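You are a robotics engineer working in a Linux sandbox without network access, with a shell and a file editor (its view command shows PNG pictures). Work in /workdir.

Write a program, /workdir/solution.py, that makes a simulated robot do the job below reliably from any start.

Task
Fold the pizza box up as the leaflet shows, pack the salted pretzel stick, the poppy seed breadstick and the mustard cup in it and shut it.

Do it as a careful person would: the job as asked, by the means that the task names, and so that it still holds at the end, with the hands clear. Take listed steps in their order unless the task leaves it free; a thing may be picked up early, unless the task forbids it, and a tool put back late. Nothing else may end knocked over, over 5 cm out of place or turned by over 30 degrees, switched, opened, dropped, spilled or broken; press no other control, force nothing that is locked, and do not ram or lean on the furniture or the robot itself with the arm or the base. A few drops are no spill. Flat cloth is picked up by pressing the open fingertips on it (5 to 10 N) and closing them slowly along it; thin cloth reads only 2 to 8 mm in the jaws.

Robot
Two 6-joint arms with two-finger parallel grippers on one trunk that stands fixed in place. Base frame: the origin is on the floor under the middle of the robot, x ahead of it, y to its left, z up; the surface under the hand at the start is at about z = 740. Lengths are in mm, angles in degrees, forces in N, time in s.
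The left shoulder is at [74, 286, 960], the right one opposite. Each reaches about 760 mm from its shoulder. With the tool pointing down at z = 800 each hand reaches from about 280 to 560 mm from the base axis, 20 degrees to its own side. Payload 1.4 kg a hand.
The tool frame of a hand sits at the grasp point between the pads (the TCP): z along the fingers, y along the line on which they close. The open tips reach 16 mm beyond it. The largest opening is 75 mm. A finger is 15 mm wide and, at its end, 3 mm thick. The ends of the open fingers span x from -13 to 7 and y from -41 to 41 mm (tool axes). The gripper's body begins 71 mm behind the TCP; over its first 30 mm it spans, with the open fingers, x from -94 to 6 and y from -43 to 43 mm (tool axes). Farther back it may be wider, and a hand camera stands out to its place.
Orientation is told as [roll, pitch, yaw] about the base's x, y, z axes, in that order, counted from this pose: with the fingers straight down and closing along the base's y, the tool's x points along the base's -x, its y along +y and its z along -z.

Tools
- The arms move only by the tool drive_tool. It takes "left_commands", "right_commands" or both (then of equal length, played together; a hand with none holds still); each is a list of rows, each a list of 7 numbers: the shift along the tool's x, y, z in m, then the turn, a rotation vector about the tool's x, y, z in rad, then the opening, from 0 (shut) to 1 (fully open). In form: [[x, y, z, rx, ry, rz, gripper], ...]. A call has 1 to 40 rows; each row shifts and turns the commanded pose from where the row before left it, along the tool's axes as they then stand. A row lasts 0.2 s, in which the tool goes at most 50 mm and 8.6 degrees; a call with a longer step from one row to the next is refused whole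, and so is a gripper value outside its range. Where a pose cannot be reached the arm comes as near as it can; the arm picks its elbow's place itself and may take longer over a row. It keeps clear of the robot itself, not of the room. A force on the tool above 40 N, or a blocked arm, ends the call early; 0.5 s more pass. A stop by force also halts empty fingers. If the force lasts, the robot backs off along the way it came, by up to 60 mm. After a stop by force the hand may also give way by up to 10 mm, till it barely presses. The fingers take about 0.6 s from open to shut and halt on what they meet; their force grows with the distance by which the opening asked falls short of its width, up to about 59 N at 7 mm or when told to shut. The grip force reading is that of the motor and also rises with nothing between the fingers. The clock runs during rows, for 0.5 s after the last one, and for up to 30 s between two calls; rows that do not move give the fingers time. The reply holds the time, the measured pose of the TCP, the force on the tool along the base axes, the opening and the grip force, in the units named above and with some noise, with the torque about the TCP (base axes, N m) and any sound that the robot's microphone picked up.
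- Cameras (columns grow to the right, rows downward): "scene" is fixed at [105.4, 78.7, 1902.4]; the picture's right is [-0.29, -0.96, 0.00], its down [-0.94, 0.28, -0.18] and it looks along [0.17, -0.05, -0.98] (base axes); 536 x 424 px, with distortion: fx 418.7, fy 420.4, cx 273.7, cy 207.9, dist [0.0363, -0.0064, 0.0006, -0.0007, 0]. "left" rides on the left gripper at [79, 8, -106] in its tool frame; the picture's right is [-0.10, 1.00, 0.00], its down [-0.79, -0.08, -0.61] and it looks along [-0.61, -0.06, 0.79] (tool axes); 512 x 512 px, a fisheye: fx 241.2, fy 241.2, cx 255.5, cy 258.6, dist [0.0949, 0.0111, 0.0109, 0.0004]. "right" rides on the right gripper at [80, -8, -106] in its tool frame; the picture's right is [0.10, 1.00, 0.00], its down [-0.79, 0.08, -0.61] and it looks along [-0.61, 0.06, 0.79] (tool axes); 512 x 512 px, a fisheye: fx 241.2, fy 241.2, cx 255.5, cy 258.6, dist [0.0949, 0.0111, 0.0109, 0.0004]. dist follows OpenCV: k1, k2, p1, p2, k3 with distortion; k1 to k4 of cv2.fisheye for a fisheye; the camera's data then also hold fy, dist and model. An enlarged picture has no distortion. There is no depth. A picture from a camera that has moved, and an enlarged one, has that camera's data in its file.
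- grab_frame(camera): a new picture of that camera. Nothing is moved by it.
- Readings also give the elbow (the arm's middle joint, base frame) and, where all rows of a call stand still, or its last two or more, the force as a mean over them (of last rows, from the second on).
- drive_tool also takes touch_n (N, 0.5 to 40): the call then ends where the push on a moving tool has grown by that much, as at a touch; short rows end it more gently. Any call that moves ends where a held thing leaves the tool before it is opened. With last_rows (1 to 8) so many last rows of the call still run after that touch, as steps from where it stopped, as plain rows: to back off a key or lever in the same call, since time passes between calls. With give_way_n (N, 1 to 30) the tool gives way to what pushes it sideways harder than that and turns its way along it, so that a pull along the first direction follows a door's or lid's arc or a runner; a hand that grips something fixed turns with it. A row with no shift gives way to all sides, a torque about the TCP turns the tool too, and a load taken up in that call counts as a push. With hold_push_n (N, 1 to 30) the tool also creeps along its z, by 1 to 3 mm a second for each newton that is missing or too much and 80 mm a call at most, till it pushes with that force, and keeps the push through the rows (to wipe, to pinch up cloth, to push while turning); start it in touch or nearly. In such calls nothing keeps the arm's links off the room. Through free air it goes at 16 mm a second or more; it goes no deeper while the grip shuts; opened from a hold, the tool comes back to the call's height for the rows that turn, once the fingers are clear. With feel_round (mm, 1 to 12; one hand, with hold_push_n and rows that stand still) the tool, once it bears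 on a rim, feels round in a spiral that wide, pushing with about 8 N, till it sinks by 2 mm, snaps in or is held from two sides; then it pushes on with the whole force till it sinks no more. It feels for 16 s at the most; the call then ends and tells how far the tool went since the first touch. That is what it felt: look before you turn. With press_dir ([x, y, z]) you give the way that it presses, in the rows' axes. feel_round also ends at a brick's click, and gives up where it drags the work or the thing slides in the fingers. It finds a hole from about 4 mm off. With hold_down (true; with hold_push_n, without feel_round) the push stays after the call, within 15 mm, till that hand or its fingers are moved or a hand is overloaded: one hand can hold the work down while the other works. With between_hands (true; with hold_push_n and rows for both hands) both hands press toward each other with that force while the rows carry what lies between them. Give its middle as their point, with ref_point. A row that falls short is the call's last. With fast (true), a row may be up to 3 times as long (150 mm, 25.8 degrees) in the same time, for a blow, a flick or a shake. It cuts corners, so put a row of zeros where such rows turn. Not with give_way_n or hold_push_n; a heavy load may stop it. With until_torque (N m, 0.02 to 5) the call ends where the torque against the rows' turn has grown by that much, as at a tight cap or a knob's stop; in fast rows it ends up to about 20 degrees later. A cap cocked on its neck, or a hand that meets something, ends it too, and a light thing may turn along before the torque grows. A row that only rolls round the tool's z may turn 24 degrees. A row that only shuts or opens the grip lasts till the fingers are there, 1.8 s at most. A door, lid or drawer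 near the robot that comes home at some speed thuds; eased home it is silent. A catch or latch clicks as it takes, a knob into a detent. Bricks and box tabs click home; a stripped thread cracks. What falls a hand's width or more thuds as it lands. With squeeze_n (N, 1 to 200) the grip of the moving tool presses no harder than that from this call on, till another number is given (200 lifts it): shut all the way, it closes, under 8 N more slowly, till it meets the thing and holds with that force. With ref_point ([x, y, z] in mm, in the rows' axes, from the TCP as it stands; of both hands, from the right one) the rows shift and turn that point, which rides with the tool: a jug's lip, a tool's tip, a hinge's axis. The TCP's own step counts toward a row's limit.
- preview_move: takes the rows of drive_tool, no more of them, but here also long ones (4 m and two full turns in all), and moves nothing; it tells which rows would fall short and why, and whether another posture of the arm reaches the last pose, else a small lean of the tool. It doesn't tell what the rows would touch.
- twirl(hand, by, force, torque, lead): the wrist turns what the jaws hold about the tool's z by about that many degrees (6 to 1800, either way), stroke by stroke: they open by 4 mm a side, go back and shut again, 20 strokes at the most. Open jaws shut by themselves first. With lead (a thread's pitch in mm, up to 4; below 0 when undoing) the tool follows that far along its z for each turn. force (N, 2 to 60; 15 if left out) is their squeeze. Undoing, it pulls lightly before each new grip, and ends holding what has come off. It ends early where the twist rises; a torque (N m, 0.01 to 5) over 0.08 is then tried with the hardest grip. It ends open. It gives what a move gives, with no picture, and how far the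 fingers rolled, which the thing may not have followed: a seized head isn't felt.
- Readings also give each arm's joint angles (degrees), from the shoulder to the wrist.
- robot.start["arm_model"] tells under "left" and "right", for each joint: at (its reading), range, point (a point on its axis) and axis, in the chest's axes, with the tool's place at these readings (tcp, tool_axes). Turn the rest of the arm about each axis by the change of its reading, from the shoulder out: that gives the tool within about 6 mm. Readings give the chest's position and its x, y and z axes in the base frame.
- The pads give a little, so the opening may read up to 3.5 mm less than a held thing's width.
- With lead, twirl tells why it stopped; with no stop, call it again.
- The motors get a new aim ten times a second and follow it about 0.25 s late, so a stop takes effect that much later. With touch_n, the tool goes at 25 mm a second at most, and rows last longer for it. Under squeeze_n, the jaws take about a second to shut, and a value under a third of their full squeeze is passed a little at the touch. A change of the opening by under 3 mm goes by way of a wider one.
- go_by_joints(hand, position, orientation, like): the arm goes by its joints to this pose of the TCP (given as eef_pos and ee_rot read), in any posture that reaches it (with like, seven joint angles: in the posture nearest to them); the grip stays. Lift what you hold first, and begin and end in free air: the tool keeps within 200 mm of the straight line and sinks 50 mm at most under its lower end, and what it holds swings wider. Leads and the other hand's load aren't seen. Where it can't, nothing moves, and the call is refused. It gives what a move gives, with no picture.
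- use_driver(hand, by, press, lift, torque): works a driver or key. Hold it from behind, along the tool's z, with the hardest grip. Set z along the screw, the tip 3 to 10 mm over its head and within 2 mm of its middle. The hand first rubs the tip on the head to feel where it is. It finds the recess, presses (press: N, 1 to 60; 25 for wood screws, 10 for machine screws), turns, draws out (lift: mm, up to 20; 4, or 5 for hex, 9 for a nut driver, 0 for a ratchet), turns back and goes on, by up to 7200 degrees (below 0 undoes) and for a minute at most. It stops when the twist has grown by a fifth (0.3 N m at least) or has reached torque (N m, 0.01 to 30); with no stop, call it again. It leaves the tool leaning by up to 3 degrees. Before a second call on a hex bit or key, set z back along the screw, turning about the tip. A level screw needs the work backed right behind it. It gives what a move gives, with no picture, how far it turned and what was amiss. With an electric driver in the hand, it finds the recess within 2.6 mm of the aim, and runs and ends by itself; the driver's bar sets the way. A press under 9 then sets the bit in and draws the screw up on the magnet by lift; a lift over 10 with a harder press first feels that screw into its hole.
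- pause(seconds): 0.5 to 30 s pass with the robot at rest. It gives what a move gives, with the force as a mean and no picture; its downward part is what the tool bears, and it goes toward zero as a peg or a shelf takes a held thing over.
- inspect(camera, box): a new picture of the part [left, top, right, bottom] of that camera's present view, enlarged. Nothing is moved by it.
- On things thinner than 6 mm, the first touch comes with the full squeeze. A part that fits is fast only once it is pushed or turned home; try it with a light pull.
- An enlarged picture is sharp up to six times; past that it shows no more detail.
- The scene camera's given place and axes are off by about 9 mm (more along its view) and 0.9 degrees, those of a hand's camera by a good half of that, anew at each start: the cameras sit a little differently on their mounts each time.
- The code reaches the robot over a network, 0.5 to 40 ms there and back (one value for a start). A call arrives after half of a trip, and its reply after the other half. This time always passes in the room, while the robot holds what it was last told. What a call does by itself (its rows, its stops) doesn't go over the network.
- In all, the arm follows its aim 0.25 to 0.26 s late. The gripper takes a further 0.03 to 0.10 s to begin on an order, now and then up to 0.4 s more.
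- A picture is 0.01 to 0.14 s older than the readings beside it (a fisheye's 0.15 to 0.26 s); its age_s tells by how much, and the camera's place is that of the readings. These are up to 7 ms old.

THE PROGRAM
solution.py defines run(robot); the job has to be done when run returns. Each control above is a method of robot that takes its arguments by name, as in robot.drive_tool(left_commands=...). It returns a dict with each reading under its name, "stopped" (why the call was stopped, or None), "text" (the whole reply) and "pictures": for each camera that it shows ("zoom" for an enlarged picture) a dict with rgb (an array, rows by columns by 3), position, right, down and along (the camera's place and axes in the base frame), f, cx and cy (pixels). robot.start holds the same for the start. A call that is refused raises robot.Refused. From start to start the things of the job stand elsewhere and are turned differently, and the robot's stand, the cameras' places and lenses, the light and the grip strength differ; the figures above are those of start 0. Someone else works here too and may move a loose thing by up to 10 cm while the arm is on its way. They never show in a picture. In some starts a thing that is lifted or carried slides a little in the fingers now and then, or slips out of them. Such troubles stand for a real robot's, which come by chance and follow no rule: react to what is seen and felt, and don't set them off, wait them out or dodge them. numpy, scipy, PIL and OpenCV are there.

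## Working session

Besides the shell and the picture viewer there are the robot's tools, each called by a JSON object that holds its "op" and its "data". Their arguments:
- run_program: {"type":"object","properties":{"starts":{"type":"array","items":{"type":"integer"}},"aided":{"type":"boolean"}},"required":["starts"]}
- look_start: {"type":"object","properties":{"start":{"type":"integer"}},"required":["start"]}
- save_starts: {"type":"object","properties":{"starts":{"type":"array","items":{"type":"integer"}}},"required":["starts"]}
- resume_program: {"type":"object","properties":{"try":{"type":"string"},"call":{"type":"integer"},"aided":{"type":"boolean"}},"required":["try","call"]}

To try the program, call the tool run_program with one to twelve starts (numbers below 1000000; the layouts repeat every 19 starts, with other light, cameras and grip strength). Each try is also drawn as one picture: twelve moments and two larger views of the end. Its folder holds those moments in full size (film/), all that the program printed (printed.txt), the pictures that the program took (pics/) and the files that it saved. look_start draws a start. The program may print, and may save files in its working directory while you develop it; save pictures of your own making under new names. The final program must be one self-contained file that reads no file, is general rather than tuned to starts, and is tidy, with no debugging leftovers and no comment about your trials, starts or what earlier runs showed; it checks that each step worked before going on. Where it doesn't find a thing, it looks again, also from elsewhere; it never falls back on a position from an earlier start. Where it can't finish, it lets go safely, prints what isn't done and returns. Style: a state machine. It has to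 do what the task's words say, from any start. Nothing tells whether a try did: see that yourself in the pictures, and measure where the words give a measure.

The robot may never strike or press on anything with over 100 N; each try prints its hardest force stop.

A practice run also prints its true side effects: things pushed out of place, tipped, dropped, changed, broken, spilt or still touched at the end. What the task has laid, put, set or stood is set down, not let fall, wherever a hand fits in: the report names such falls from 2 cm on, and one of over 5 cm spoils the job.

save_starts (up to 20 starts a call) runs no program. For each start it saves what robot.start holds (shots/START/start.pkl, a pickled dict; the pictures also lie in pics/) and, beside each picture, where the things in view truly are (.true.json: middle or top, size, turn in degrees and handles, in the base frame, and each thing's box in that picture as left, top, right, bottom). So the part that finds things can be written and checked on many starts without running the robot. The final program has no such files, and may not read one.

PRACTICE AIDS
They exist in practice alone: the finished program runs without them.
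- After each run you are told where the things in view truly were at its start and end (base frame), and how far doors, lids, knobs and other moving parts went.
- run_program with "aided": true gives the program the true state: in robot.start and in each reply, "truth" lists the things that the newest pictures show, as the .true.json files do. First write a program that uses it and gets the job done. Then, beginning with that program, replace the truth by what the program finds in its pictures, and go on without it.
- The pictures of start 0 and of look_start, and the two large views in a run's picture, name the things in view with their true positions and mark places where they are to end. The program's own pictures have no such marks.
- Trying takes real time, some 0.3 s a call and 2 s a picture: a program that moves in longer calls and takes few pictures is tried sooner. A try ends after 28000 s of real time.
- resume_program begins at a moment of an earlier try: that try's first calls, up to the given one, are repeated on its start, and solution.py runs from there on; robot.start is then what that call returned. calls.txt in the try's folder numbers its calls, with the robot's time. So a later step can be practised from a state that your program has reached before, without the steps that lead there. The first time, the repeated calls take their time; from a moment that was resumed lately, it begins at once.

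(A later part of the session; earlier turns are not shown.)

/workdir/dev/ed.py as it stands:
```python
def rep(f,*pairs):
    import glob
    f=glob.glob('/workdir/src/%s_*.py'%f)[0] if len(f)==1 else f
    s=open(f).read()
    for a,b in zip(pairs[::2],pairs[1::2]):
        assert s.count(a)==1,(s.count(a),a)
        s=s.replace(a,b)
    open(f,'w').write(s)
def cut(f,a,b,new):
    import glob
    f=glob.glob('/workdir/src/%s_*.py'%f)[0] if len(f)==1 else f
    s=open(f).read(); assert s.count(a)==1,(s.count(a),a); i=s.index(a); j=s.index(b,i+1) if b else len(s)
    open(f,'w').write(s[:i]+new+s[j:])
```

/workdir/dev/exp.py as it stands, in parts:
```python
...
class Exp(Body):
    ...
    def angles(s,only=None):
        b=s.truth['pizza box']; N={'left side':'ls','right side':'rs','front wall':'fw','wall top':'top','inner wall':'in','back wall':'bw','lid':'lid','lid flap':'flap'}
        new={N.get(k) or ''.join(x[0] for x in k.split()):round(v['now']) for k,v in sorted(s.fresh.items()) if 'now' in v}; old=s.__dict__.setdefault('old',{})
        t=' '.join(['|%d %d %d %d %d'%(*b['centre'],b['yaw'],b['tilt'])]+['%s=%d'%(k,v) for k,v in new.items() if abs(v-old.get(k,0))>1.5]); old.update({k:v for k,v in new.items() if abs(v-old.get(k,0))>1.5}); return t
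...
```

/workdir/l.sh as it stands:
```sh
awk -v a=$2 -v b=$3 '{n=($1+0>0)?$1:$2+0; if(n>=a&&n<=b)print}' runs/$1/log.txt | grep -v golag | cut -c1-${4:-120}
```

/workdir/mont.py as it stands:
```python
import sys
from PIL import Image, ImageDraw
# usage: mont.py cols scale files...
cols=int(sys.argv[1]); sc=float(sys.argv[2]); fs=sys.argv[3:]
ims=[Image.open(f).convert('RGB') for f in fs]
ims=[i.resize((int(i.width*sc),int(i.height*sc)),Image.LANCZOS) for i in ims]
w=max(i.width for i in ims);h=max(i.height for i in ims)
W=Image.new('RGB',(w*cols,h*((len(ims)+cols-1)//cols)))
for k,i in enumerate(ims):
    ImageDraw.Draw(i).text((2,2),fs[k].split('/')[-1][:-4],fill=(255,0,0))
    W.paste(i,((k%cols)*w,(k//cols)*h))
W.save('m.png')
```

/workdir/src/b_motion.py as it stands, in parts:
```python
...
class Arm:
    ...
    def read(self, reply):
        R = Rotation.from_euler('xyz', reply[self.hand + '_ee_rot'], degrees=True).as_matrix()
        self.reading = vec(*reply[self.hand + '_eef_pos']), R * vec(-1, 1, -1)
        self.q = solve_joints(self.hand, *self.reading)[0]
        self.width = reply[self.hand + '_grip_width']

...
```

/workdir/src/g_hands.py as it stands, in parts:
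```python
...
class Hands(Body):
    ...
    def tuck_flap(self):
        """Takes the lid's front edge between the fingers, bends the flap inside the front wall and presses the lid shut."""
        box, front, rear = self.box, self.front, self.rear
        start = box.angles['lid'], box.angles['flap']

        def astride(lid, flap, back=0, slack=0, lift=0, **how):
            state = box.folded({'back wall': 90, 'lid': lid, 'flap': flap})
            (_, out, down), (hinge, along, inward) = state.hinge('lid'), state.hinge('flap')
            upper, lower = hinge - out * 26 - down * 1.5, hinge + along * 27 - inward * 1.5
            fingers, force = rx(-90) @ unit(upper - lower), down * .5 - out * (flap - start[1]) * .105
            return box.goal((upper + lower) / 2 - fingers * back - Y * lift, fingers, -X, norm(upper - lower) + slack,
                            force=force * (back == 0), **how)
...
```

{"op": "run_program", "data": {"starts": [21,28,29,30,32,33,35,37], "aided": true}}

```text
start 21: the program ran to its end; ended at 923 s after 836 calls; force stops 0; side effects: none; picture: runs/085_start21/film.png
truly, at the start (base frame, mm): pizza box middle [516.0, -2.0, 741.0], turned 11.0 degrees; salted pretzel stick middle [402.0, -337.0, 766.0], turned 35.0 degrees; pizza box inside top [515.0, -1.0, 743.0], turned 11.0 degrees; poppy seed breadstick middle [440.0, -396.0, 766.0], turned 30.0 degrees; mustard cup middle [508.0, 462.0, 755.0], turned -117.0 degrees; pizza box left front ear middle [419.0, -150.0, 741.0], turned to -0.0 degrees (shut 90.0, open 0.0); pizza box left back ear middle [372.0, 100.0, 741.0], turned to 0.0 degrees (shut 90.0, open 0.0); pizza box left side middle [395.0, -25.0, 741.0], turned to 0.0 degrees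 (shut 90.0, open 0.0); pizza box left lid wing middle [359.0, 225.0, 741.0], turned to 0.0 degrees (shut 90.0, open 0.0); pizza box front wall middle [539.0, -128.0, 741.0], turned to -0.0 degrees (shut 90.0, open 0.0); pizza box wall top middle [544.0, -156.0, 741.0], turned to -0.0 degrees (shut 90.0, open 0.0); pizza box inner wall middle [550.0, -184.0, 741.0], turned to 0.0 degrees (shut 90.0, open 0.0); white serving board middle [421.0, -367.0, 746.0], turned -57.0 degrees; pizza box back wall middle [492.0, 123.0, 741.0], turned to -0.0 degrees (shut 90.0, open 0.0); pizza box lid middle [470.0, 243.0, 741.0], turned to 0.0 degrees (shut 90.0, open 0.0); pizza box lid flap middle [448.0, 358.0, 741.0], turned to 0.0 degrees (shut 90.0, open 0.0)
truly, at the end (base frame, mm): pizza box middle [372.0, -57.0, 741.0], turned -5.0 degrees; salted pretzel stick middle [423.0, -52.0, 757.0], turned 84.0 degrees; pizza box inside top [372.0, -55.0, 743.0], turned -5.0 degrees; poppy seed breadstick middle [371.0, -51.0, 757.0], turned 87.0 degrees; mustard cup middle [318.0, -49.0, 758.0], turned -123.0 degrees; white serving board middle [421.0, -366.0, 746.0], turned -57.0 degrees; pizza box wall top middle [363.0, -155.0, 793.0], turned to 88.7 degrees (shut 90.0, open 0.0); pizza box left lid wing middle [291.0, 74.0, 881.0], turned to 88.2 degrees (shut 90.0, open 0.0); pizza box lid flap middle [384.0, 73.0, 981.0], turned to 69.3 degrees (shut 90.0, open 0.0); pizza box front wall middle [363.0, -158.0, 767.0], turned to 89.4 degrees (shut 90.0, open 0.0); pizza box inner wall middle [363.0, -151.0, 768.0], turned to 90.5 degrees (shut 90.0, open 0.0)
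truly, parts that move: pizza box left front ear turns from 90 (shut) to 0 (open) degrees: -0 at the start, -2.8 to 138.4 on the way, 89.6 at the end; pizza box left back ear turns from 90 (shut) to 0 (open) degrees: 0 at the start, -2.8 to 159.4 on the way, 94.9 at the end; pizza box left side turns from 90 (shut) to 0 (open) degrees: 0 at the start, 0 to 135.9 on the way, 89.2 at the end; pizza box left lid wing turns from 90 (shut) to 0 (open) degrees: 0 at the start, 0 to 149.7 on the way, 88.2 at the end; pizza box front wall turns from 90 (shut) to 0 (open) degrees: -0 at the start, -0 to 92.4 on the way, 89.4 at the end; pizza box wall top turns from 90 (shut) to 0 (open) degrees: -0 at the start, -0 to 93 on the way, 88.7 at the end; pizza box inner wall turns from 90 (shut) to 0 (open) degrees: 0 at the start, 0 to 110.9 on the way, 90.5 at the end; pizza box back wall turns from 90 (shut) to 0 (open) degrees: -0 at the start, -3.4 to 90.6 on the way, 47.8 at the end
UPSET 448 stopped in row 1 (right hand): the held thing left the tool; the commanded pose is now the
UPSET 761 the right hand cannot reach [ 375. -116. 1004.]
UPSET 788 the right hand cannot reach [ 374. -117. 1004.]
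UPSET 813 the right hand cannot reach [ 374. -117. 1004.]
Not done from shutting the lid on: could not shut the lid.
UPSET 826 the right hand cannot reach [ 374. -117. 1004.]
dict_values([1, 9, 5, 6, 2, 3, 2, 4, 4]) t 923 cpu 44 clicks 2

start 28: the program ran to its end; ended at 882 s after 794 calls; force stops 0; side effects: none; picture: runs/085_start28/film.png
truly, at the start (base frame, mm): pizza box middle [359.0, -74.0, 741.0], turned 17.0 degrees; salted pretzel stick middle [396.0, -432.0, 766.0], turned 116.0 degrees; pizza box inside top [358.0, -73.0, 743.0], turned 17.0 degrees; poppy seed breadstick middle [460.0, -403.0, 766.0], turned 111.0 degrees; mustard cup middle [321.0, 397.0, 755.0], turned 51.0 degrees; pizza box back wall middle [321.0, 47.0, 741.0], turned to -0.0 degrees (shut 90.0, open 0.0); pizza box left back ear middle [205.0, 11.0, 741.0], turned to 0.0 degrees (shut 90.0, open 0.0); pizza box left side middle [242.0, -110.0, 741.0], turned to 0.0 degrees (shut 90.0, open 0.0); pizza box lid middle [285.0, 164.0, 741.0], turned to 0.0 degrees (shut 90.0, open 0.0); pizza box left lid wing middle [177.0, 134.0, 741.0], turned to 0.0 degrees (shut 90.0, open 0.0); pizza box right back ear middle [438.0, 83.0, 741.0], turned to 0.0 degrees (shut 90.0, open 0.0); pizza box right side middle [476.0, -38.0, 741.0], turned to 0.0 degrees (shut 90.0, open 0.0); pizza box right lid wing middle [391.0, 200.0, 741.0], turned to 0.0 degrees (shut 90.0, open 0.0); pizza box front wall middle [397.0, -196.0, 741.0], turned to -0.0 degrees (shut 90.0, open 0.0); pizza box lid flap middle [250.0, 276.0, 741.0], turned to 0.0 degrees (shut 90.0, open 0.0); pizza box left front ear middle [280.0, -232.0, 741.0], turned to -0.0 degrees (shut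 90.0, open 0.0)
truly, at the end (base frame, mm): pizza box middle [379.0, -61.0, 741.0], turned -5.0 degrees; salted pretzel stick middle [424.0, -57.0, 757.0], turned -94.0 degrees; pizza box inside top [380.0, -59.0, 743.0], turned -5.0 degrees; poppy seed breadstick middle [378.0, -49.0, 757.0], turned -95.0 degrees; mustard cup middle [326.0, -54.0, 758.0], turned 54.0 degrees; white serving board middle [428.0, -417.0, 746.0], turned 24.0 degrees; pizza box wall top middle [371.0, -159.0, 793.0], turned to 86.8 degrees (shut 90.0, open 0.0); pizza box left front ear middle [303.0, -153.0, 767.0], turned to 89.6 degrees (shut 90.0, open 0.0); pizza box left lid wing middle [298.0, 72.0, 880.0], turned to 87.4 degrees (shut 90.0, open 0.0); pizza box lid flap middle [392.0, 73.0, 980.0], turned to 69.2 degrees (shut 90.0, open 0.0); pizza box front wall middle [370.0, -162.0, 767.0], turned to 89.4 degrees (shut 90.0, open 0.0); pizza box inner wall middle [371.0, -155.0, 768.0], turned to 92.4 degrees (shut 90.0, open 0.0); pizza box lid middle [393.0, 83.0, 875.0], turned to 37.7 degrees (shut 90.0, open 0.0)
truly, parts that move: pizza box back wall turns from 90 (shut) to 0 (open) degrees: -0 at the start, -3.4 to 90.5 on the way, 47.2 at the end; pizza box left back ear turns from 90 (shut) to 0 (open) degrees: 0 at the start, -0.9 to 156 on the way, 93.1 at the end; pizza box left side turns from 90 (shut) to 0 (open) degrees: 0 at the start, 0 to 134.7 on the way, 89.1 at the end; pizza box lid turns from 90 (shut) to 0 (open) degrees: 0 at the start, -1.9 to 69.6 on the way, 37.7 at the end; pizza box left lid wing turns from 90 (shut) to 0 (open) degrees: 0 at the start, -0.2 to 148.2 on the way, 87.4 at the end; pizza box right back ear turns from 90 (shut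) to 0 (open) degrees: 0 at the start, -6.7 to 161 on the way, 90.5 at the end; pizza box right side turns from 90 (shut) to 0 (open) degrees: 0 at the start, 0 to 137.8 on the way, 89.1 at the end; pizza box right lid wing turns from 90 (shut) to 0 (open) degrees: 0 at the start, -0.6 to 150.6 on the way, 88.8 at the end
UPSET 436 the right hand did not land where it should
UPSET 719 the right hand cannot reach [ 373. -116. 1004.]
UPSET 746 the right hand cannot reach [ 372. -117. 1004.]
UPSET 771 the right hand cannot reach [ 372. -117. 1004.]
Not done from shutting the lid on: could not shut the lid.
UPSET 784 the right hand cannot reach [ 372. -117. 1004.]
dict_values([1, 8, 4, 5, 2, 3, 2, 5, 4]) t 882 cpu 43 clicks 2

start 29: the program ran to its end; ended at 492 s after 425 calls; force stops 0; side effects: none; picture: runs/085_start29/film.png
truly, at the start (base frame, mm): pizza box middle [449.0, -63.0, 741.0], turned -14.0 degrees; salted pretzel stick middle [525.0, -443.0, 766.0], turned 113.0 degrees; pizza box inside top [449.0, -61.0, 743.0], turned -14.0 degrees; poppy seed breadstick middle [590.0, -417.0, 766.0], turned 108.0 degrees; mustard cup middle [461.0, 394.0, 755.0], turned -53.0 degrees; pizza box left back ear middle [361.0, 90.0, 741.0], turned to 0.0 degrees (shut 90.0, open 0.0); pizza box left side middle [330.0, -33.0, 741.0], turned to 0.0 degrees (shut 90.0, open 0.0); pizza box left lid wing middle [402.0, 209.0, 741.0], turned to 0.0 degrees (shut 90.0, open 0.0); pizza box back wall middle [480.0, 60.0, 741.0], turned to -0.0 degrees (shut 90.0, open 0.0); pizza box left front ear middle [300.0, -157.0, 741.0], turned to -0.0 degrees (shut 90.0, open 0.0); pizza box lid middle [510.0, 179.0, 741.0], turned to 0.0 degrees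 (shut 90.0, open 0.0); pizza box front wall middle [418.0, -186.0, 741.0], turned to -0.0 degrees (shut 90.0, open 0.0); pizza box wall top middle [411.0, -214.0, 741.0], turned to -0.0 degrees (shut 90.0, open 0.0); pizza box inner wall middle [404.0, -242.0, 741.0], turned to 0.0 degrees (shut 90.0, open 0.0); pizza box right back ear middle [598.0, 30.0, 741.0], turned to 0.0 degrees (shut 90.0, open 0.0); pizza box right side middle [567.0, -93.0, 741.0], turned to 0.0 degrees (shut 90.0, open 0.0)
truly, at the end (base frame, mm): pizza box middle [381.0, -66.0, 742.0], turned -6.0 degrees; salted pretzel stick middle [525.0, -443.0, 766.0], turned 113.0 degrees; pizza box inside top [381.0, -64.0, 744.0], turned -6.0 degrees; poppy seed breadstick middle [590.0, -417.0, 766.0], turned 108.0 degrees; mustard cup middle [461.0, 394.0, 755.0], turned -53.0 degrees; pizza box lid flap middle [417.0, 299.0, 742.0], turned to 0.1 degrees (shut 90.0, open 0.0); pizza box left lid wing middle [294.0, 197.0, 742.0], turned to 1.2 degrees (shut 90.0, open 0.0); pizza box wall top middle [371.0, -164.0, 793.0], turned to 86.9 degrees (shut 90.0, open 0.0); pizza box left front ear middle [304.0, -157.0, 767.0], turned to 89.6 degrees (shut 90.0, open 0.0); pizza box front wall middle [371.0, -167.0, 767.0], turned to 89.4 degrees (shut 90.0, open 0.0); pizza box lid middle [405.0, 182.0, 742.0], turned to 1.6 degrees (shut 90.0, open 0.0); pizza box inner wall middle [371.0, -160.0, 768.0], turned to 92.2 degrees (shut 90.0, open 0.0); white serving board middle [557.0, -430.0, 746.0], turned 21.0 degrees
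truly, parts that move: pizza box left back ear turns from 90 (shut) to 0 (open) degrees: 0 at the start, -2.5 to 152.9 on the way, 89.3 at the end; pizza box left side turns from 90 (shut) to 0 (open) degrees: 0 at the start, 0 to 135.7 on the way, 89.1 at the end; pizza box left lid wing turns from 90 (shut) to 0 (open) degrees: 0 at the start, 0 to 1.2 on the way, 1.2 at the end; pizza box back wall turns from 90 (shut) to 0 (open) degrees: -0 at the start, -9.7 to 0.4 on the way, -2 at the end; pizza box left front ear turns from 90 (shut) to 0 (open) degrees: -0 at the start, -2.5 to 138.4 on the way, 89.6 at the end; pizza box lid turns from 90 (shut) to 0 (open) degrees: 0 at the start, -3.5 to 1.6 on the way, 1.6 at the end; pizza box front wall turns from 90 (shut) to 0 (open) degrees: -0 at the start, -0 to 93.5 on the way, 89.4 at the end; pizza box wall top turns from 90 (shut) to 0 (open) degrees: -0 at the start, -0 to 96 on the way, 86.9 at the end
UPSET 387 the left hand missed the card
UPSET 397 the left hand missed the card
UPSET 407 the left hand missed the card
Not done from folding the back wall on: could not fold the back wall.
UPSET 411 the left hand missed the card
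dict_values([1, 6, 4, 4, 4]) t 492 cpu 18 clicks 2

start 30: the program ran to its end; ended at 823 s after 722 calls; force stops 0; side effects: none; picture: runs/085_start30/film.png
truly, at the start (base frame, mm): pizza box middle [409.0, 7.0, 741.0], turned 16.0 degrees; salted pretzel stick middle [393.0, -417.0, 766.0], turned 133.0 degrees; pizza box inside top [408.0, 8.0, 743.0], turned 16.0 degrees; poppy seed breadstick middle [446.0, -371.0, 766.0], turned 128.0 degrees; mustard cup middle [575.0, 519.0, 755.0], turned 124.0 degrees; pizza box left front ear middle [327.0, -150.0, 741.0], turned to -0.0 degrees (shut 90.0, open 0.0); pizza box inner wall middle [461.0, -171.0, 741.0], turned to 0.0 degrees (shut 90.0, open 0.0); pizza box wall top middle [453.0, -143.0, 741.0], turned to -0.0 degrees (shut 90.0, open 0.0); pizza box left back ear middle [256.0, 94.0, 741.0], turned to 0.0 degrees (shut 90.0, open 0.0); pizza box front wall middle [445.0, -116.0, 741.0], turned to -0.0 degrees (shut 90.0, open 0.0); pizza box left side middle [292.0, -28.0, 741.0], turned to 0.0 degrees (shut 90.0, open 0.0); pizza box back wall middle [373.0, 129.0, 741.0], turned to -0.0 degrees (shut 90.0, open 0.0); white serving board middle [420.0, -394.0, 746.0], turned 41.0 degrees; pizza box left lid wing middle [231.0, 218.0, 741.0], turned to 0.0 degrees (shut 90.0, open 0.0); pizza box lid middle [339.0, 246.0, 741.0], turned to 0.0 degrees (shut 90.0, open 0.0); pizza box right front ear middle [562.0, -82.0, 741.0], turned to -0.0 degrees (shut 90.0, open 0.0)
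truly, at the end (base frame, mm): pizza box middle [374.0, -70.0, 741.0], turned -6.0 degrees; salted pretzel stick middle [420.0, -66.0, 757.0], turned -96.0 degrees; pizza box inside top [374.0, -68.0, 743.0], turned -6.0 degrees; poppy seed breadstick middle [371.0, -61.0, 757.0], turned -95.0 degrees; mustard cup middle [317.0, -58.0, 758.0], turned 94.0 degrees; white serving board middle [420.0, -394.0, 746.0], turned 41.0 degrees; pizza box wall top middle [363.0, -168.0, 793.0], turned to 89.3 degrees (shut 90.0, open 0.0); pizza box front wall middle [363.0, -171.0, 767.0], turned to 89.4 degrees (shut 90.0, open 0.0); pizza box left lid wing middle [294.0, 59.0, 880.0], turned to 87.5 degrees (shut 90.0, open 0.0); pizza box lid flap middle [387.0, 54.0, 981.0], turned to 69.6 degrees (shut 90.0, open 0.0)
truly, parts that move: pizza box left front ear turns from 90 (shut) to 0 (open) degrees: -0 at the start, -3 to 139.5 on the way, 89.6 at the end; pizza box inner wall turns from 90 (shut) to 0 (open) degrees: 0 at the start, -3.7 to 110.5 on the way, 90.6 at the end; pizza box wall top turns from 90 (shut) to 0 (open) degrees: -0 at the start, -0 to 105.4 on the way, 89.3 at the end; pizza box left back ear turns from 90 (shut) to 0 (open) degrees: 0 at the start, -3 to 154.1 on the way, 90.5 at the end; pizza box front wall turns from 90 (shut) to 0 (open) degrees: -0 at the start, -0 to 93.1 on the way, 89.4 at the end; pizza box left side turns from 90 (shut) to 0 (open) degrees: 0 at the start, 0 to 136 on the way, 89.2 at the end; pizza box back wall turns from 90 (shut) to 0 (open) degrees: -0 at the start, -3.5 to 90.5 on the way, 48.2 at the end; pizza box left lid wing turns from 90 (shut) to 0 (open) degrees: 0 at the start, -0.2 to 148.6 on the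 way, 87.5 at the end
UPSET 399 the right hand did not land where it should
UPSET 647 the right hand cannot reach [ 379. -118. 1004.]
UPSET 674 the right hand cannot reach [ 379. -120. 1004.]
UPSET 699 the right hand cannot reach [ 379. -118. 1004.]
Not done from shutting the lid on: could not shut the lid.
UPSET 712 the right hand cannot reach [ 379. -118. 1004.]
dict_values([1, 7, 4, 5, 2, 3, 2, 4, 4]) t 823 cpu 41 clicks 2

start 32: the program ran to its end; ended at 986 s after 877 calls; force stops 0; side effects: none; picture: runs/085_start32/film.png
truly, at the start (base frame, mm): pizza box middle [492.0, -154.0, 741.0], turned -2.0 degrees; salted pretzel stick middle [476.0, -443.0, 766.0], turned 28.0 degrees; pizza box inside top [492.0, -153.0, 743.0], turned -2.0 degrees; poppy seed breadstick middle [507.0, -505.0, 766.0], turned 23.0 degrees; mustard cup middle [592.0, 375.0, 755.0], turned 114.0 degrees; pizza box left back ear middle [374.0, -24.0, 741.0], turned to 0.0 degrees (shut 90.0, open 0.0); pizza box left lid wing middle [388.0, 102.0, 741.0], turned to 0.0 degrees (shut 90.0, open 0.0); pizza box left side middle [370.0, -150.0, 741.0], turned to 0.0 degrees (shut 90.0, open 0.0); pizza box back wall middle [496.0, -27.0, 741.0], turned to -0.0 degrees (shut 90.0, open 0.0); pizza box lid middle [500.0, 95.0, 741.0], turned to 0.0 degrees (shut 90.0, open 0.0); pizza box lid flap middle [504.0, 212.0, 741.0], turned to 0.0 degrees (shut 90.0, open 0.0); pizza box left front ear middle [366.0, -278.0, 741.0], turned to -0.0 degrees (shut 90.0, open 0.0); white serving board middle [491.0, -474.0, 746.0], turned -64.0 degrees; pizza box right lid wing middle [612.0, 95.0, 741.0], turned to 0.0 degrees (shut 90.0, open 0.0); pizza box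 right back ear middle [618.0, -32.0, 741.0], turned to 0.0 degrees (shut 90.0, open 0.0); pizza box front wall middle [488.0, -282.0, 741.0], turned to -0.0 degrees (shut 90.0, open 0.0)
truly, at the end (base frame, mm): pizza box middle [378.0, -57.0, 741.0], turned -4.0 degrees; salted pretzel stick middle [424.0, -60.0, 757.0], turned 86.0 degrees; pizza box inside top [378.0, -55.0, 743.0], turned -4.0 degrees; poppy seed breadstick middle [374.0, -54.0, 757.0], turned 85.0 degrees; mustard cup middle [592.0, 375.0, 755.0], turned 114.0 degrees; pizza box lid flap middle [400.0, 257.0, 877.0], turned to 70.2 degrees (shut 90.0, open 0.0); pizza box left lid wing middle [301.0, 175.0, 831.0], turned to 88.1 degrees (shut 90.0, open 0.0); white serving board middle [491.0, -474.0, 746.0], turned -64.0 degrees; pizza box lid middle [394.0, 175.0, 811.0], turned to -1.3 degrees (shut 90.0, open 0.0); pizza box wall top middle [371.0, -155.0, 792.0], turned to 90.6 degrees (shut 90.0, open 0.0); pizza box front wall middle [370.0, -158.0, 767.0], turned to 89.4 degrees (shut 90.0, open 0.0); pizza box inner wall middle [371.0, -151.0, 767.0], turned to 88.6 degrees (shut 90.0, open 0.0)
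truly, parts that move: pizza box left back ear turns from 90 (shut) to 0 (open) degrees: 0 at the start, -2.8 to 158.4 on the way, 94.1 at the end; pizza box left lid wing turns from 90 (shut) to 0 (open) degrees: 0 at the start, -0.3 to 149.2 on the way, 88.1 at the end; pizza box left side turns from 90 (shut) to 0 (open) degrees: 0 at the start, 0 to 135.9 on the way, 89.4 at the end; pizza box back wall turns from 90 (shut) to 0 (open) degrees: -0 at the start, -3.4 to 82.5 on the way, 29 at the end; pizza box lid turns from 90 (shut) to 0 (open) degrees: 0 at the start, -2 to 12.2 on the way, -1.3 at the end; pizza box lid flap turns from 90 (shut) to 0 (open) degrees: 0 at the start, -22.7 to 120 on the way, 70.2 at the end; pizza box left front ear turns from 90 (shut) to 0 (open) degrees: -0 at the start, -2.8 to 139.3 on the way, 89.6 at the end; pizza box right lid wing turns from 90 (shut) to 0 (open) degrees: 0 at the start, -0.5 to 150.6 on the way, 89 at the end
UPSET 627 the mustard cup is not in sight
UPSET 675 the mustard cup is not in sight
UPSET 723 the mustard cup is not in sight
UPSET 771 the mustard cup is not in sight
UPSET 819 the mustard cup is not in sight
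Not done from packing the box on: could not finish packing the box.
UPSET 867 the mustard cup is not in sight
dict_values([1, 7, 5, 4, 2, 3, 2, 8]) t 986 cpu 45 clicks 2

start 33: the program ran to its end; ended at 787 s after 693 calls; force stops 0; side effects: none; picture: runs/085_start33/film.png
truly, at the start (base frame, mm): pizza box middle [302.0, -114.0, 741.0], turned -3.0 degrees; salted pretzel stick middle [287.0, -486.0, 766.0], turned 143.0 degrees; pizza box inside top [302.0, -112.0, 743.0], turned -3.0 degrees; poppy seed breadstick middle [332.0, -431.0, 766.0], turned 138.0 degrees; mustard cup middle [399.0, 386.0, 755.0], turned -14.0 degrees; pizza box back wall middle [307.0, 13.0, 741.0], turned to -0.0 degrees (shut 90.0, open 0.0); pizza box inner wall middle [294.0, -299.0, 741.0], turned to 0.0 degrees (shut 90.0, open 0.0); pizza box wall top middle [295.0, -270.0, 741.0], turned to -0.0 degrees (shut 90.0, open 0.0); pizza box left back ear middle [186.0, 18.0, 741.0], turned to 0.0 degrees (shut 90.0, open 0.0); pizza box front wall middle [296.0, -241.0, 741.0], turned to -0.0 degrees (shut 90.0, open 0.0); pizza box lid middle [313.0, 135.0, 741.0], turned to 0.0 degrees (shut 90.0, open 0.0); white serving board middle [310.0, -458.0, 746.0], turned 51.0 degrees; pizza box left front ear middle [174.0, -236.0, 741.0], turned to -0.0 degrees (shut 90.0, open 0.0); pizza box left lid wing middle [201.0, 143.0, 741.0], turned to 0.0 degrees (shut 90.0, open 0.0); pizza box right back ear middle [429.0, 7.0, 741.0], turned to 0.0 degrees (shut 90.0, open 0.0); pizza box left side middle [180.0, -109.0, 741.0], turned to 0.0 degrees (shut 90.0, open 0.0)
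truly, at the end (base frame, mm): pizza box middle [381.0, -63.0, 741.0], turned -6.0 degrees; salted pretzel stick middle [429.0, -60.0, 757.0], turned -95.0 degrees; pizza box inside top [381.0, -61.0, 743.0], turned -6.0 degrees; poppy seed breadstick middle [380.0, -55.0, 757.0], turned -97.0 degrees; mustard cup middle [322.0, -53.0, 758.0], turned -15.0 degrees; white serving board middle [310.0, -458.0, 746.0], turned 51.0 degrees; pizza box wall top middle [370.0, -161.0, 793.0], turned to 90.2 degrees (shut 90.0, open 0.0); pizza box front wall middle [370.0, -164.0, 767.0], turned to 89.4 degrees (shut 90.0, open 0.0); pizza box left lid wing middle [302.0, 66.0, 880.0], turned to 87.6 degrees (shut 90.0, open 0.0); pizza box lid flap middle [395.0, 61.0, 981.0], turned to 68.9 degrees (shut 90.0, open 0.0)
truly, parts that move: pizza box back wall turns from 90 (shut) to 0 (open) degrees: -0 at the start, -3.5 to 90.6 on the way, 47.8 at the end; pizza box inner wall turns from 90 (shut) to 0 (open) degrees: 0 at the start, -1.4 to 109.1 on the way, 89 at the end; pizza box wall top turns from 90 (shut) to 0 (open) degrees: -0 at the start, -0 to 100.2 on the way, 90.2 at the end; pizza box left back ear turns from 90 (shut) to 0 (open) degrees: 0 at the start, -3.3 to 158.9 on the way, 94.7 at the end; pizza box front wall turns from 90 (shut) to 0 (open) degrees: -0 at the start, -0 to 92.8 on the way, 89.4 at the end; pizza box lid turns from 90 (shut) to 0 (open) degrees: 0 at the start, -2 to 71.8 on the way, 39.7 at the end; pizza box left front ear turns from 90 (shut) to 0 (open) degrees: -0 at the start, -3.3 to 142.4 on the way, 89.6 at the end; pizza box left lid wing turns from 90 (shut) to 0 (open) degrees: 0 at the start, -0.2 to 149.4 on the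 way, 87.6 at the end
UPSET 618 the right hand cannot reach [ 376. -116. 1004.]
UPSET 645 the right hand cannot reach [ 376. -120. 1004.]
UPSET 670 the right hand cannot reach [ 376. -118. 1004.]
Not done from shutting the lid on: could not shut the lid.
UPSET 683 the right hand cannot reach [ 376. -118. 1004.]
dict_values([1, 6, 4, 4, 2, 3, 2, 4, 4]) t 787 cpu 40 clicks 2

start 35: the program ran to its end; ended at 898 s after 838 calls; force stops 0; side effects: none; picture: runs/085_start35/film.png
truly, at the start (base frame, mm): pizza box middle [516.0, -12.0, 741.0], turned 22.0 degrees; salted pretzel stick middle [536.0, -335.0, 766.0], turned -44.0 degrees; pizza box inside top [515.0, -10.0, 743.0], turned 22.0 degrees; poppy seed breadstick middle [485.0, -383.0, 766.0], turned -49.0 degrees; mustard cup middle [573.0, 496.0, 755.0], turned 165.0 degrees; pizza box left back ear middle [355.0, 60.0, 741.0], turned to 0.0 degrees (shut 90.0, open 0.0); pizza box left lid wing middle [317.0, 181.0, 741.0], turned to 0.0 degrees (shut 90.0, open 0.0); pizza box lid middle [423.0, 219.0, 741.0], turned to 0.0 degrees (shut 90.0, open 0.0); pizza box back wall middle [468.0, 106.0, 741.0], turned to -0.0 degrees (shut 90.0, open 0.0); pizza box left side middle [402.0, -58.0, 741.0], turned to 0.0 degrees (shut 90.0, open 0.0); pizza box left front ear middle [450.0, -176.0, 741.0], turned to -0.0 degrees (shut 90.0, open 0.0); pizza box lid flap middle [379.0, 328.0, 741.0], turned to 0.0 degrees (shut 90.0, open 0.0); pizza box right lid wing middle [526.0, 264.0, 741.0], turned to 0.0 degrees (shut 90.0, open 0.0); pizza box right back ear middle [582.0, 151.0, 741.0], turned to 0.0 degrees (shut 90.0, open 0.0); pizza box front wall middle [563.0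, -130.0, 741.0], turned to -0.0 degrees (shut 90.0, open 0.0); pizza box wall top middle [574.0, -157.0, 741.0], turned to -0.0 degrees (shut 90.0, open 0.0)
truly, at the end (base frame, mm): pizza box middle [378.0, -54.0, 741.0], turned -5.0 degrees; salted pretzel stick middle [425.0, -51.0, 757.0], turned 86.0 degrees; pizza box inside top [378.0, -52.0, 743.0], turned -5.0 degrees; poppy seed breadstick middle [375.0, -51.0, 757.0], turned 87.0 degrees; mustard cup middle [319.0, -49.0, 758.0], turned 140.0 degrees; white serving board middle [510.0, -360.0, 746.0], turned -136.0 degrees; pizza box wall top middle [370.0, -152.0, 793.0], turned to 88.5 degrees (shut 90.0, open 0.0); pizza box left lid wing middle [294.0, 70.0, 880.0], turned to 87.5 degrees (shut 90.0, open 0.0); pizza box front wall middle [370.0, -155.0, 767.0], turned to 89.4 degrees (shut 90.0, open 0.0); pizza box inner wall middle [370.0, -148.0, 768.0], turned to 90.7 degrees (shut 90.0, open 0.0); pizza box lid flap middle [387.0, 65.0, 980.0], turned to 69.4 degrees (shut 90.0, open 0.0)
truly, parts that move: pizza box left back ear turns from 90 (shut) to 0 (open) degrees: 0 at the start, -4.1 to 157.2 on the way, 92.4 at the end; pizza box left lid wing turns from 90 (shut) to 0 (open) degrees: 0 at the start, 0 to 148.8 on the way, 87.5 at the end; pizza box lid turns from 90 (shut) to 0 (open) degrees: 0 at the start, -1.9 to 73.4 on the way, 40.8 at the end; pizza box back wall turns from 90 (shut) to 0 (open) degrees: -0 at the start, -3.4 to 90.5 on the way, 48.2 at the end; pizza box left side turns from 90 (shut) to 0 (open) degrees: 0 at the start, 0 to 136.6 on the way, 89.2 at the end; pizza box left front ear turns from 90 (shut) to 0 (open) degrees: -0 at the start, -4.1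 to 143.2 on the way, 89.6 at the end; pizza box lid flap turns from 90 (shut) to 0 (open) degrees: 0 at the start, -21.8 to 119.7 on the way, 69.4 at the end; pizza box right lid wing turns from 90 (shut) to 0 (open) degrees: 0 at the start, -0.5 to 150.3 on the way, 87.8 at the end
UPSET 384 the right hand did not land where it should
UPSET 765 the right hand cannot reach [ 380. -119. 1004.]
UPSET 790 the right hand cannot reach [ 381. -119. 1004.]
UPSET 815 the right hand cannot reach [ 380. -119. 1004.]
Not done from shutting the lid on: could not shut the lid.
UPSET 828 the right hand cannot reach [ 380. -119. 1004.]
dict_values([1, 7, 4, 5, 2, 3, 2, 10, 4]) t 898 cpu 43 clicks 2

start 37: the program ran to its end; ended at 872 s after 762 calls; force stops 0; side effects: none; picture: runs/085_start37/film.png
truly, at the start (base frame, mm): pizza box middle [414.0, -17.0, 741.0], turned 6.0 degrees; salted pretzel stick middle [548.0, -458.0, 766.0], turned 154.0 degrees; pizza box inside top [413.0, -15.0, 743.0], turned 6.0 degrees; poppy seed breadstick middle [581.0, -396.0, 766.0], turned 149.0 degrees; mustard cup middle [546.0, 460.0, 755.0], turned -28.0 degrees; pizza box lid flap middle [376.0, 348.0, 741.0], turned to 0.0 degrees (shut 90.0, open 0.0); pizza box left front ear middle [305.0, -156.0, 741.0], turned to -0.0 degrees (shut 90.0, open 0.0); pizza box inner wall middle [432.0, -200.0, 741.0], turned to 0.0 degrees (shut 90.0, open 0.0); pizza box wall top middle [429.0, -172.0, 741.0], turned to -0.0 degrees (shut 90.0, open 0.0); pizza box front wall middle [426.0, -143.0, 741.0], turned to -0.0 degrees (shut 90.0, open 0.0); pizza box left side middle [292.0, -29.0, 741.0], turned to 0.0 degrees (shut 90.0, open 0.0); pizza box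 lid middle [388.0, 231.0, 741.0], turned to 0.0 degrees (shut 90.0, open 0.0); pizza box left lid wing middle [276.0, 224.0, 741.0], turned to 0.0 degrees (shut 90.0, open 0.0); pizza box right lid wing middle [500.0, 246.0, 741.0], turned to 0.0 degrees (shut 90.0, open 0.0); pizza box right front ear middle [548.0, -131.0, 741.0], turned to -0.0 degrees (shut 90.0, open 0.0); white serving board middle [565.0, -427.0, 746.0], turned 62.0 degrees
truly, at the end (base frame, mm): pizza box middle [386.0, -57.0, 741.0], turned -4.0 degrees; salted pretzel stick middle [434.0, -56.0, 757.0], turned -95.0 degrees; pizza box inside top [386.0, -56.0, 743.0], turned -4.0 degrees; poppy seed breadstick middle [387.0, -53.0, 757.0], turned -93.0 degrees; mustard cup middle [329.0, -49.0, 758.0], turned -51.0 degrees; pizza box wall top middle [379.0, -156.0, 793.0], turned to 86.8 degrees (shut 90.0, open 0.0); white serving board middle [565.0, -427.0, 746.0], turned 62.0 degrees; pizza box left lid wing middle [302.0, 73.0, 880.0], turned to 87.6 degrees (shut 90.0, open 0.0); pizza box lid flap middle [395.0, 76.0, 980.0], turned to 69.3 degrees (shut 90.0, open 0.0); pizza box front wall middle [379.0, -159.0, 767.0], turned to 89.4 degrees (shut 90.0, open 0.0); pizza box inner wall middle [380.0, -152.0, 768.0], turned to 92.4 degrees (shut 90.0, open 0.0)
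truly, parts that move: pizza box lid flap turns from 90 (shut) to 0 (open) degrees: 0 at the start, -22.4 to 119.5 on the way, 69.3 at the end; pizza box left front ear turns from 90 (shut) to 0 (open) degrees: -0 at the start, -3.3 to 140.7 on the way, 89.6 at the end; pizza box inner wall turns from 90 (shut) to 0 (open) degrees: 0 at the start, 0 to 110.4 on the way, 92.4 at the end; pizza box wall top turns from 90 (shut) to 0 (open) degrees: -0 at the start, -0 to 97.1 on the way, 86.8 at the end; pizza box front wall turns from 90 (shut) to 0 (open) degrees: -0 at the start, -0 to 93.1 on the way, 89.4 at the end; pizza box left side turns from 90 (shut) to 0 (open) degrees: 0 at the start, 0 to 136.2 on the way, 89.1 at the end; pizza box lid turns from 90 (shut) to 0 (open) degrees: 0 at the start, -2.1 to 69.6 on the way, 37.8 at the end; pizza box left lid wing turns from 90 (shut) to 0 (open) degrees: 0 at the start, 0 to 149.4 on the way, 87.6 at the end
UPSET 392 stopped in row 1 (right hand): the held thing left the tool; the commanded pose is now the
UPSET 689 the right hand cannot reach [ 377. -119. 1004.]
UPSET 714 the right hand cannot reach [ 378. -121. 1004.]
UPSET 739 the right hand cannot reach [ 379. -120. 1004.]
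Not done from shutting the lid on: could not shut the lid.
UPSET 752 the right hand cannot reach [ 379. -120. 1004.]
dict_values([1, 7, 5, 5, 2, 3, 2, 4, 4]) t 872 cpu 40 clicks 2
```

```bash
cd /workdir && cat > e.py <<'E'
exec(open('dev/ed.py').read())
rep('g',"start = box.angles['lid'], box.angles['flap']","start = 66, box.angles['flap']")
E
python3 e.py; python3 dev/dry.py 3 7; python3 dev/sum.py 085 | sed -E 's/<[0-9]+ Upset\(.the right hand cannot[^>]*>//g; s/Upset//g; s/\[.stopped[^>]*>//g; s/array//g' | cut -c5-620
```

```text
3 590 {}
7 602 {}
start21 surve sides++++++++ ears++++ front+++ <448  <448 ('stopped in row 1 (right hand): the held thing left th>+ (465 [0 0 0] top+26 in+52) cc+ back_+ wings++ flap+ pack (thing 640 salted 0.65 (([4) (thing 645 salted 0.63 (([4) (thing 648 salted 0.63 (([4)+ (thing 681 poppy s 0.69 (([) (thing 684 poppy s 0.68 (([)++ shut + + +  END top=88 in=91 bw=48 lid=38 flap=70 nW=88 fW=88
start28 surve sides+++++++ ears+++ front++ <436 ('the right hand did not land where it should') seat_ta>+ (451 [0 1 0] in+7 top-25) cc+ back_+ wings (511 [ 4 -2 0] )++ flap+ pack++ (thing 660 mustard 0.55 None ([3)++ shut + + +  END top=87 in=92 bw=47 lid=38 flap=70 nW=88 fW=89
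start29 surve sides+++++ ears+++ front++ cc+ back_ <387 ('the left hand missed the card') crease_back_wall>+ <397 ('the left hand missed the card') crease_back_wall>+ <407 ('the left hand missed the card') crease_back_wall>+ <411 ('the left hand missed the card') crease_back_wall> END top=87 in=91 bw=-2 lid=2 flap=None nW=None fW=None
start30 surve sides++++++ ears+++ front+++ cc <399 ('the right hand did not land where it should') seat_ta>+ back_+ wings++ flap+ pack++ (thing 586 mustard 0.52 None ([5) (thing 589 mustard 0.15 None ([5) (thing 592 mustard 0.32 None ([5)+ shut + + +  END top=88 in=91 bw=48 lid=39 flap=70 nW=88 fW=89
start32 surve sides++++++ ears++++ front++ cc+ back_+ wings++ flap+ pack+ (thing 552 poppy s 0.44 None ([5) (thing 555 poppy s 0.27 None ([5) (thing 558 poppy s 0.19 None ([5)+ (thing 597 mustard 0.58 None ([5) (thing 600 mustard 0.10 None ([5) (thing 603 mustard 0.41 None ([5) (thing 606 mustard 0.19 None ([5) (thing 609 mustard 0.37 None ([5) (thing 612 mustard 0.00 None ([5) (thing 615 mustard 0.29 None ([5) (thing 618 mustard 0.23 None ([5) (thing 621 mustard 0.15 None ([5) (thing 624 mustard 0.35 None ([5) (thing 627 mustard 0.18 None ([5) <627 ('the mustard cup is not in sight') seek>+ (thing 645 mustar
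start33 surve sides+++++ ears+++ front++ cc+ back_+ wings++ flap+ pack+++ shut + (631 [-1 -2 0] lid-12) + +  END top=90 in=89 bw=48 lid=40 flap=70 nW=88 fW=89
start35 surve sides++++++ ears+++ front++ <384 ('the right hand did not land where it should') seat_ta>+ (399 [ 0 -1 0] top-24 in+20) cc+ back_+ wings++ flap+ pack (thing 528 salted 0.69 (([5)++ (thing 609 mustard 0.19 None ([5)+ (thing 628 mustard 0.21 None ([5)+ (thing 638 mustard 0.67 (([) (thing 647 mustard 0.18 None ([5)+ (thing 657 mustard 0.64 (([) (thing 666 mustard 0.27 None ([5)+ (thing 676 mustard 0.64 (([) (thing 685 mustard 0.14 None ([5)+ (thing 695 mustard 0.66 (([) (thing 704 mustard 0.25 None ([5)+ (thing 714 mustard 0.62 (([)+ shut + + +  END top=88 in=91 bw=48 lid=41 flap=70 nW=88 fW=88
start37 surve sides++++++ ears++++ front++ <392  <392 ('stopped in row 1 (right hand): the held thing left th>+ (409 [0 0 0] in+36 top-27) cc+ back_+ wings++ flap+ pack+ (thing 604 poppy s 0.62 (([)++ shut + + +  END top=86 in=92 bw=47 lid=38 flap=70 nW=88 fW=89
```

```bash
cd /workdir && sh l.sh 085_start29 372 400 140
```

```text
 look 375 [383.9 -61.5 -0.4] ERR [-0.3 6.9 0.8] nbe+3 fbe+5 | 
 379 take_box r(5 -98 104) L(0 0 -2) F(0 0 -1)3 w50.4 
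 381 grip r(2 -100 20) L(3 2 2) F(0 0 1)1 w8.7 box=(384, -70, -1, 0)
 383 swing_bo r(58 -95 19) L(7 -2 0) F(-1 1 -2)5 w8.7 bw=-10 box=(391, -91, 34, 39)
 385 crease_b l(-30 417 2) L(0 -2 -1) F(-1 -4 1)4 w75.0 lid=-3
 387 grip l(-29 319 0) L(-1 1 2) F(0 1 0)2 w0.0 
UPSET 387 Upset('the left hand missed the card') crease_back_wall
 389 recover l(-27 320 -1) L(-1 -1 1) F(0 -2 0)1 w20.0 
 391 release l(-27 321 -1) L(-1 -1 0) F(0 -2 0)1 w20.0 
 393 swing_bo r(1 -93 17) L(4 -5 5) F(0 -1 -3)5 w8.7 
 395 crease_b l(-30 417 3) L(0 -1 -1) F(0 -1 0)4 w74.8 
 397 grip l(-29 318 -2) L(-1 3 3) F(0 2 0)2 w0.0 
UPSET 397 Upset('the left hand missed the card') crease_back_wall
 399 recover l(-28 318 -2) L(0 0 0) F(0 0 0)0 w20.0 
```

```bash
cd /workdir && ls runs/085_start29/film | tr '\n' ' '; for r in 084_start29 085_start30 085_start32; do grep -A4 -m1 "swing_bo" runs/$r/log.txt | cut -c1-150; done; F=($(ls runs/085_start29/film/*)); python3 mont.py 2 .8 ${F[9]} ${F[10]}; sh l.sh 085_start29 400 430 140 | head -20
```

```text
00_0s.png 01_44s.png 02_80s.png 03_100s.png 04_138s.png 05_172s.png 06_222s.png 07_283s.png 08_353s.png 09_389s.png 10_438s.png 11_492s.png  383 swing_bo r(59 -94 16) L(6 -5 3) F(-1 1 -2)5 w8.7 bw=-3 box=(388, -93, 35, 40)
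 385 crease_b l(-30 417 2) L(0 -1 -1) F(0 -1 0)4 w75.0 lid=-2
 387 grip l(-30 319 -1) L(0 2 3) F(0 2 0)3 w2.1 bw=0 lid=0
 389 together r(3 -86 11) L(2 0 4) F(0 -3 -3)4 w8.7 l(-30 255 -42) L(0 -2 5) F(0 -2 1)4 w2.1 bw=53 lid=12 box=(375, -75, 35, 2)
 391 crease_b l(-29 195 37) L(-1 -3 4) F(0 -1 1)10 w2.1 bw=82 lid=9
 422 swing_bo r(57 -94 16) L(8 -6 4) F(-1 0 -1)5 w8.5 bw=-4 box=(381, -98, 34, 40)
 424 crease_b l(-29 419 0) L(-1 -3 1) F(-4 -17 3)3 w74.6 lid=-2
 426 grip l(-30 320 -2) L(0 1 4) F(-1 -1 0)5 w2.2 lid=0
 428 together r(3 -84 8) L(2 -1 7) F(-1 -2 -2)5 w8.5 l(-30 257 -43) L(0 -4 7) F(-1 -4 1)5 w2.2 lid=11 box=(368, -78, 35, 2)
 430 crease_b l(-29 196 35) L(-1 -4 6) F(0 -1 1)9 w2.2 lid=8
 424 swing_bo r(56 -94 17) L(10 -4 2) F(-1 1 -3)3 w8.6 bw=-3 box=(386, -85, 36, 41)
 426 crease_b l(-31 417 0) L(1 -2 1) F(-1 -3 1)4 w74.8 lid=-2
 428 grip l(-31 318 -1) L(1 2 3) F(1 4 0)1 w2.2 lid=1
 430 together r(-1 -85 13) L(6 -1 2) F(0 -3 -4)5 w8.6 l(-33 256 -42) L(3 -3 6) F(1 -1 2)5 w2.2 bw=52 lid=12 box=(372, -67, 36, 2)
 432 crease_b l(-32 195 37) L(2 -4 4) F(0 -1 1)9 w2.2 bw=82 lid=9
 401 release l(-28 318 -2) L(0 0 0) F(0 0 0)0 w20.0 
 403 swing_bo r(1 -92 16) L(4 -6 6) F(0 -1 -3)6 w8.7 
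 405 crease_b l(-31 418 2) L(1 -2 -1) F(0 -3 0)4 w75.0 
 407 grip l(-30 319 -2) L(0 1 3) F(0 1 0)1 w0.0 box=(390, -90, 34, 41)
UPSET 407 Upset('the left hand missed the card') crease_back_wall
 409 recover l(-29 319 -2) L(0 0 0) F(0 0 0)1 w20.0 
 411 release l(-29 319 -2) L(0 0 0) F(0 0 0)1 w20.0 
UPSET 411 Upset('the left hand missed the card') crease_back_wall
 413 recover l(-28 319 -2) L(-1 0 0) F(0 -2 0)1 w40.0 
 415 release l(-27 320 -2) L(-1 -1 1) F(-1 -3 0)2 w40.0 
 419 swing_bo r(-55 -61 -4) L(5 0 -1) F(1 -4 -5)7 w8.7 bw=-2 lid=2 box=(381, -66, -6, 0)
 421 leave_bo r(5 -99 24) L(0 1 -2) F(0 0 -1)2 w39.8 top=87
 423 release r(6 -101 102) L(-1 1 -3) F(0 0 -2)2 w39.8 
```

```bash
cd /workdir && python3 mont.py 2 .9 runs/085_start29/film/10* runs/085_start29/film/11*; sh l.sh 085_start29 340 372 150 | tail -14; cat dev/th.py
```

```text
 344 roll_inn r(-2 -79 19) L(2 6 6) F(0 -2 -4)4 w32.4 H20 top=92 in=62
 346 roll_inn r(-2 -78 18) L(2 5 7) F(0 -2 -4)8 w32.4 H20 
 348 roll_inn r(-1 -82 17) L(1 1 2) F(0 -1 -4)8 w22.1 H20 ns=90 top=94 in=67
 350 roll_inn r(-1 -79 13) L(1 -1 -1) F(0 0 -5)7 w24.6 H20 top=96 in=64
 352 roll_inn r(-1 -80 12) L(1 0 -5) F(0 1 -7)8 w24.6 H20 
 354 seat_tab r(-1 -103 14) L(1 1 -3) F(0 0 -2)4 w8.5 H20 ns=88 fw=90 top=71 in=109
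 357 seat_tab r(-3 -100 4) L(3 2 0) F(0 0 1)3 w8.5 H20 
 359 seat_tab r(-3 -101 4) L(3 3 0) F(0 -6 0)4 w8.5 H20 
 361 seat_tab r(-3 -97 3) L(3 4 3) F(0 -7 1)9 w30.8 H19 top=74 in=106
 363 seat_tab r(-1 -98 77) L(1 0 -2) F(0 0 -1)4 w30.1 H20 in=104
 !! 365 ['heard: click, click']
 365 hold r(-2 -95 54) L(2 -1 1) F(0 0 -19)21 w0.0 H18 top=85 in=94
 368 release r(-2 -94 106) L(0 -1 -2) F(0 0 -1)1 w0.0 H20 top=89 in=91
 370 release l(-17 74 84) L(1 1 -4) F(0 -1 -1)2 w0.0 
# offline check of find_thing: th.py run... | shots
exec(open('/workdir/dev/off.py').read())
def test(tag,v,T,box):
    out=tag
    for t in THINGS:
        c=T.get(t.name); f=find_thing(v,t,box); s=SCORES[-1]
        if f and c and norm(f.foot[:2]-c['centre'][:2])<45:
            e=f.foot-(*c['centre'][:2],c['foot_top_z'][0]); out+=' | %s %.2f (%3.0f %3.0f %3.0f %3.0f)'%(t.name[:3],s,*e,wrap(atand(f.axis[1],f.axis[0])-c['yaw'],180)*(t.length>60))
        else: out+=' | %s %.2f %17s'%('BAD' if f else '---',s,f.foot.round() if f else '')
    print(re.sub(' +',' ',out))
for a in sys.argv[1:]:
    if a=='shots':
        for i in range(19):
            b=truth(f'/workdir/shots/{i}/pics/000_scene.true.json')['pizza box']
            for h in 'right',:
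                f=f'/workdir/shots/{i}/pics/000_{h}.png'; st=pickle.load(open(f'/workdir/shots/{i}/start.pkl','rb')); v=View(pic(f)); v.hide_hand(*Arm(h,st).reading,75)
                test('%2d%s'%(i,h[0]),v,truth(f[:-3]+'true.json'),Box(*b['centre'][:2],b['yaw']))
    else:
        for d in looks(a,'thing'): test('%d %s'%(d['n'],d['name'][:3]),views_of(d)[0],d['truth'],Box(*d['box']))
```

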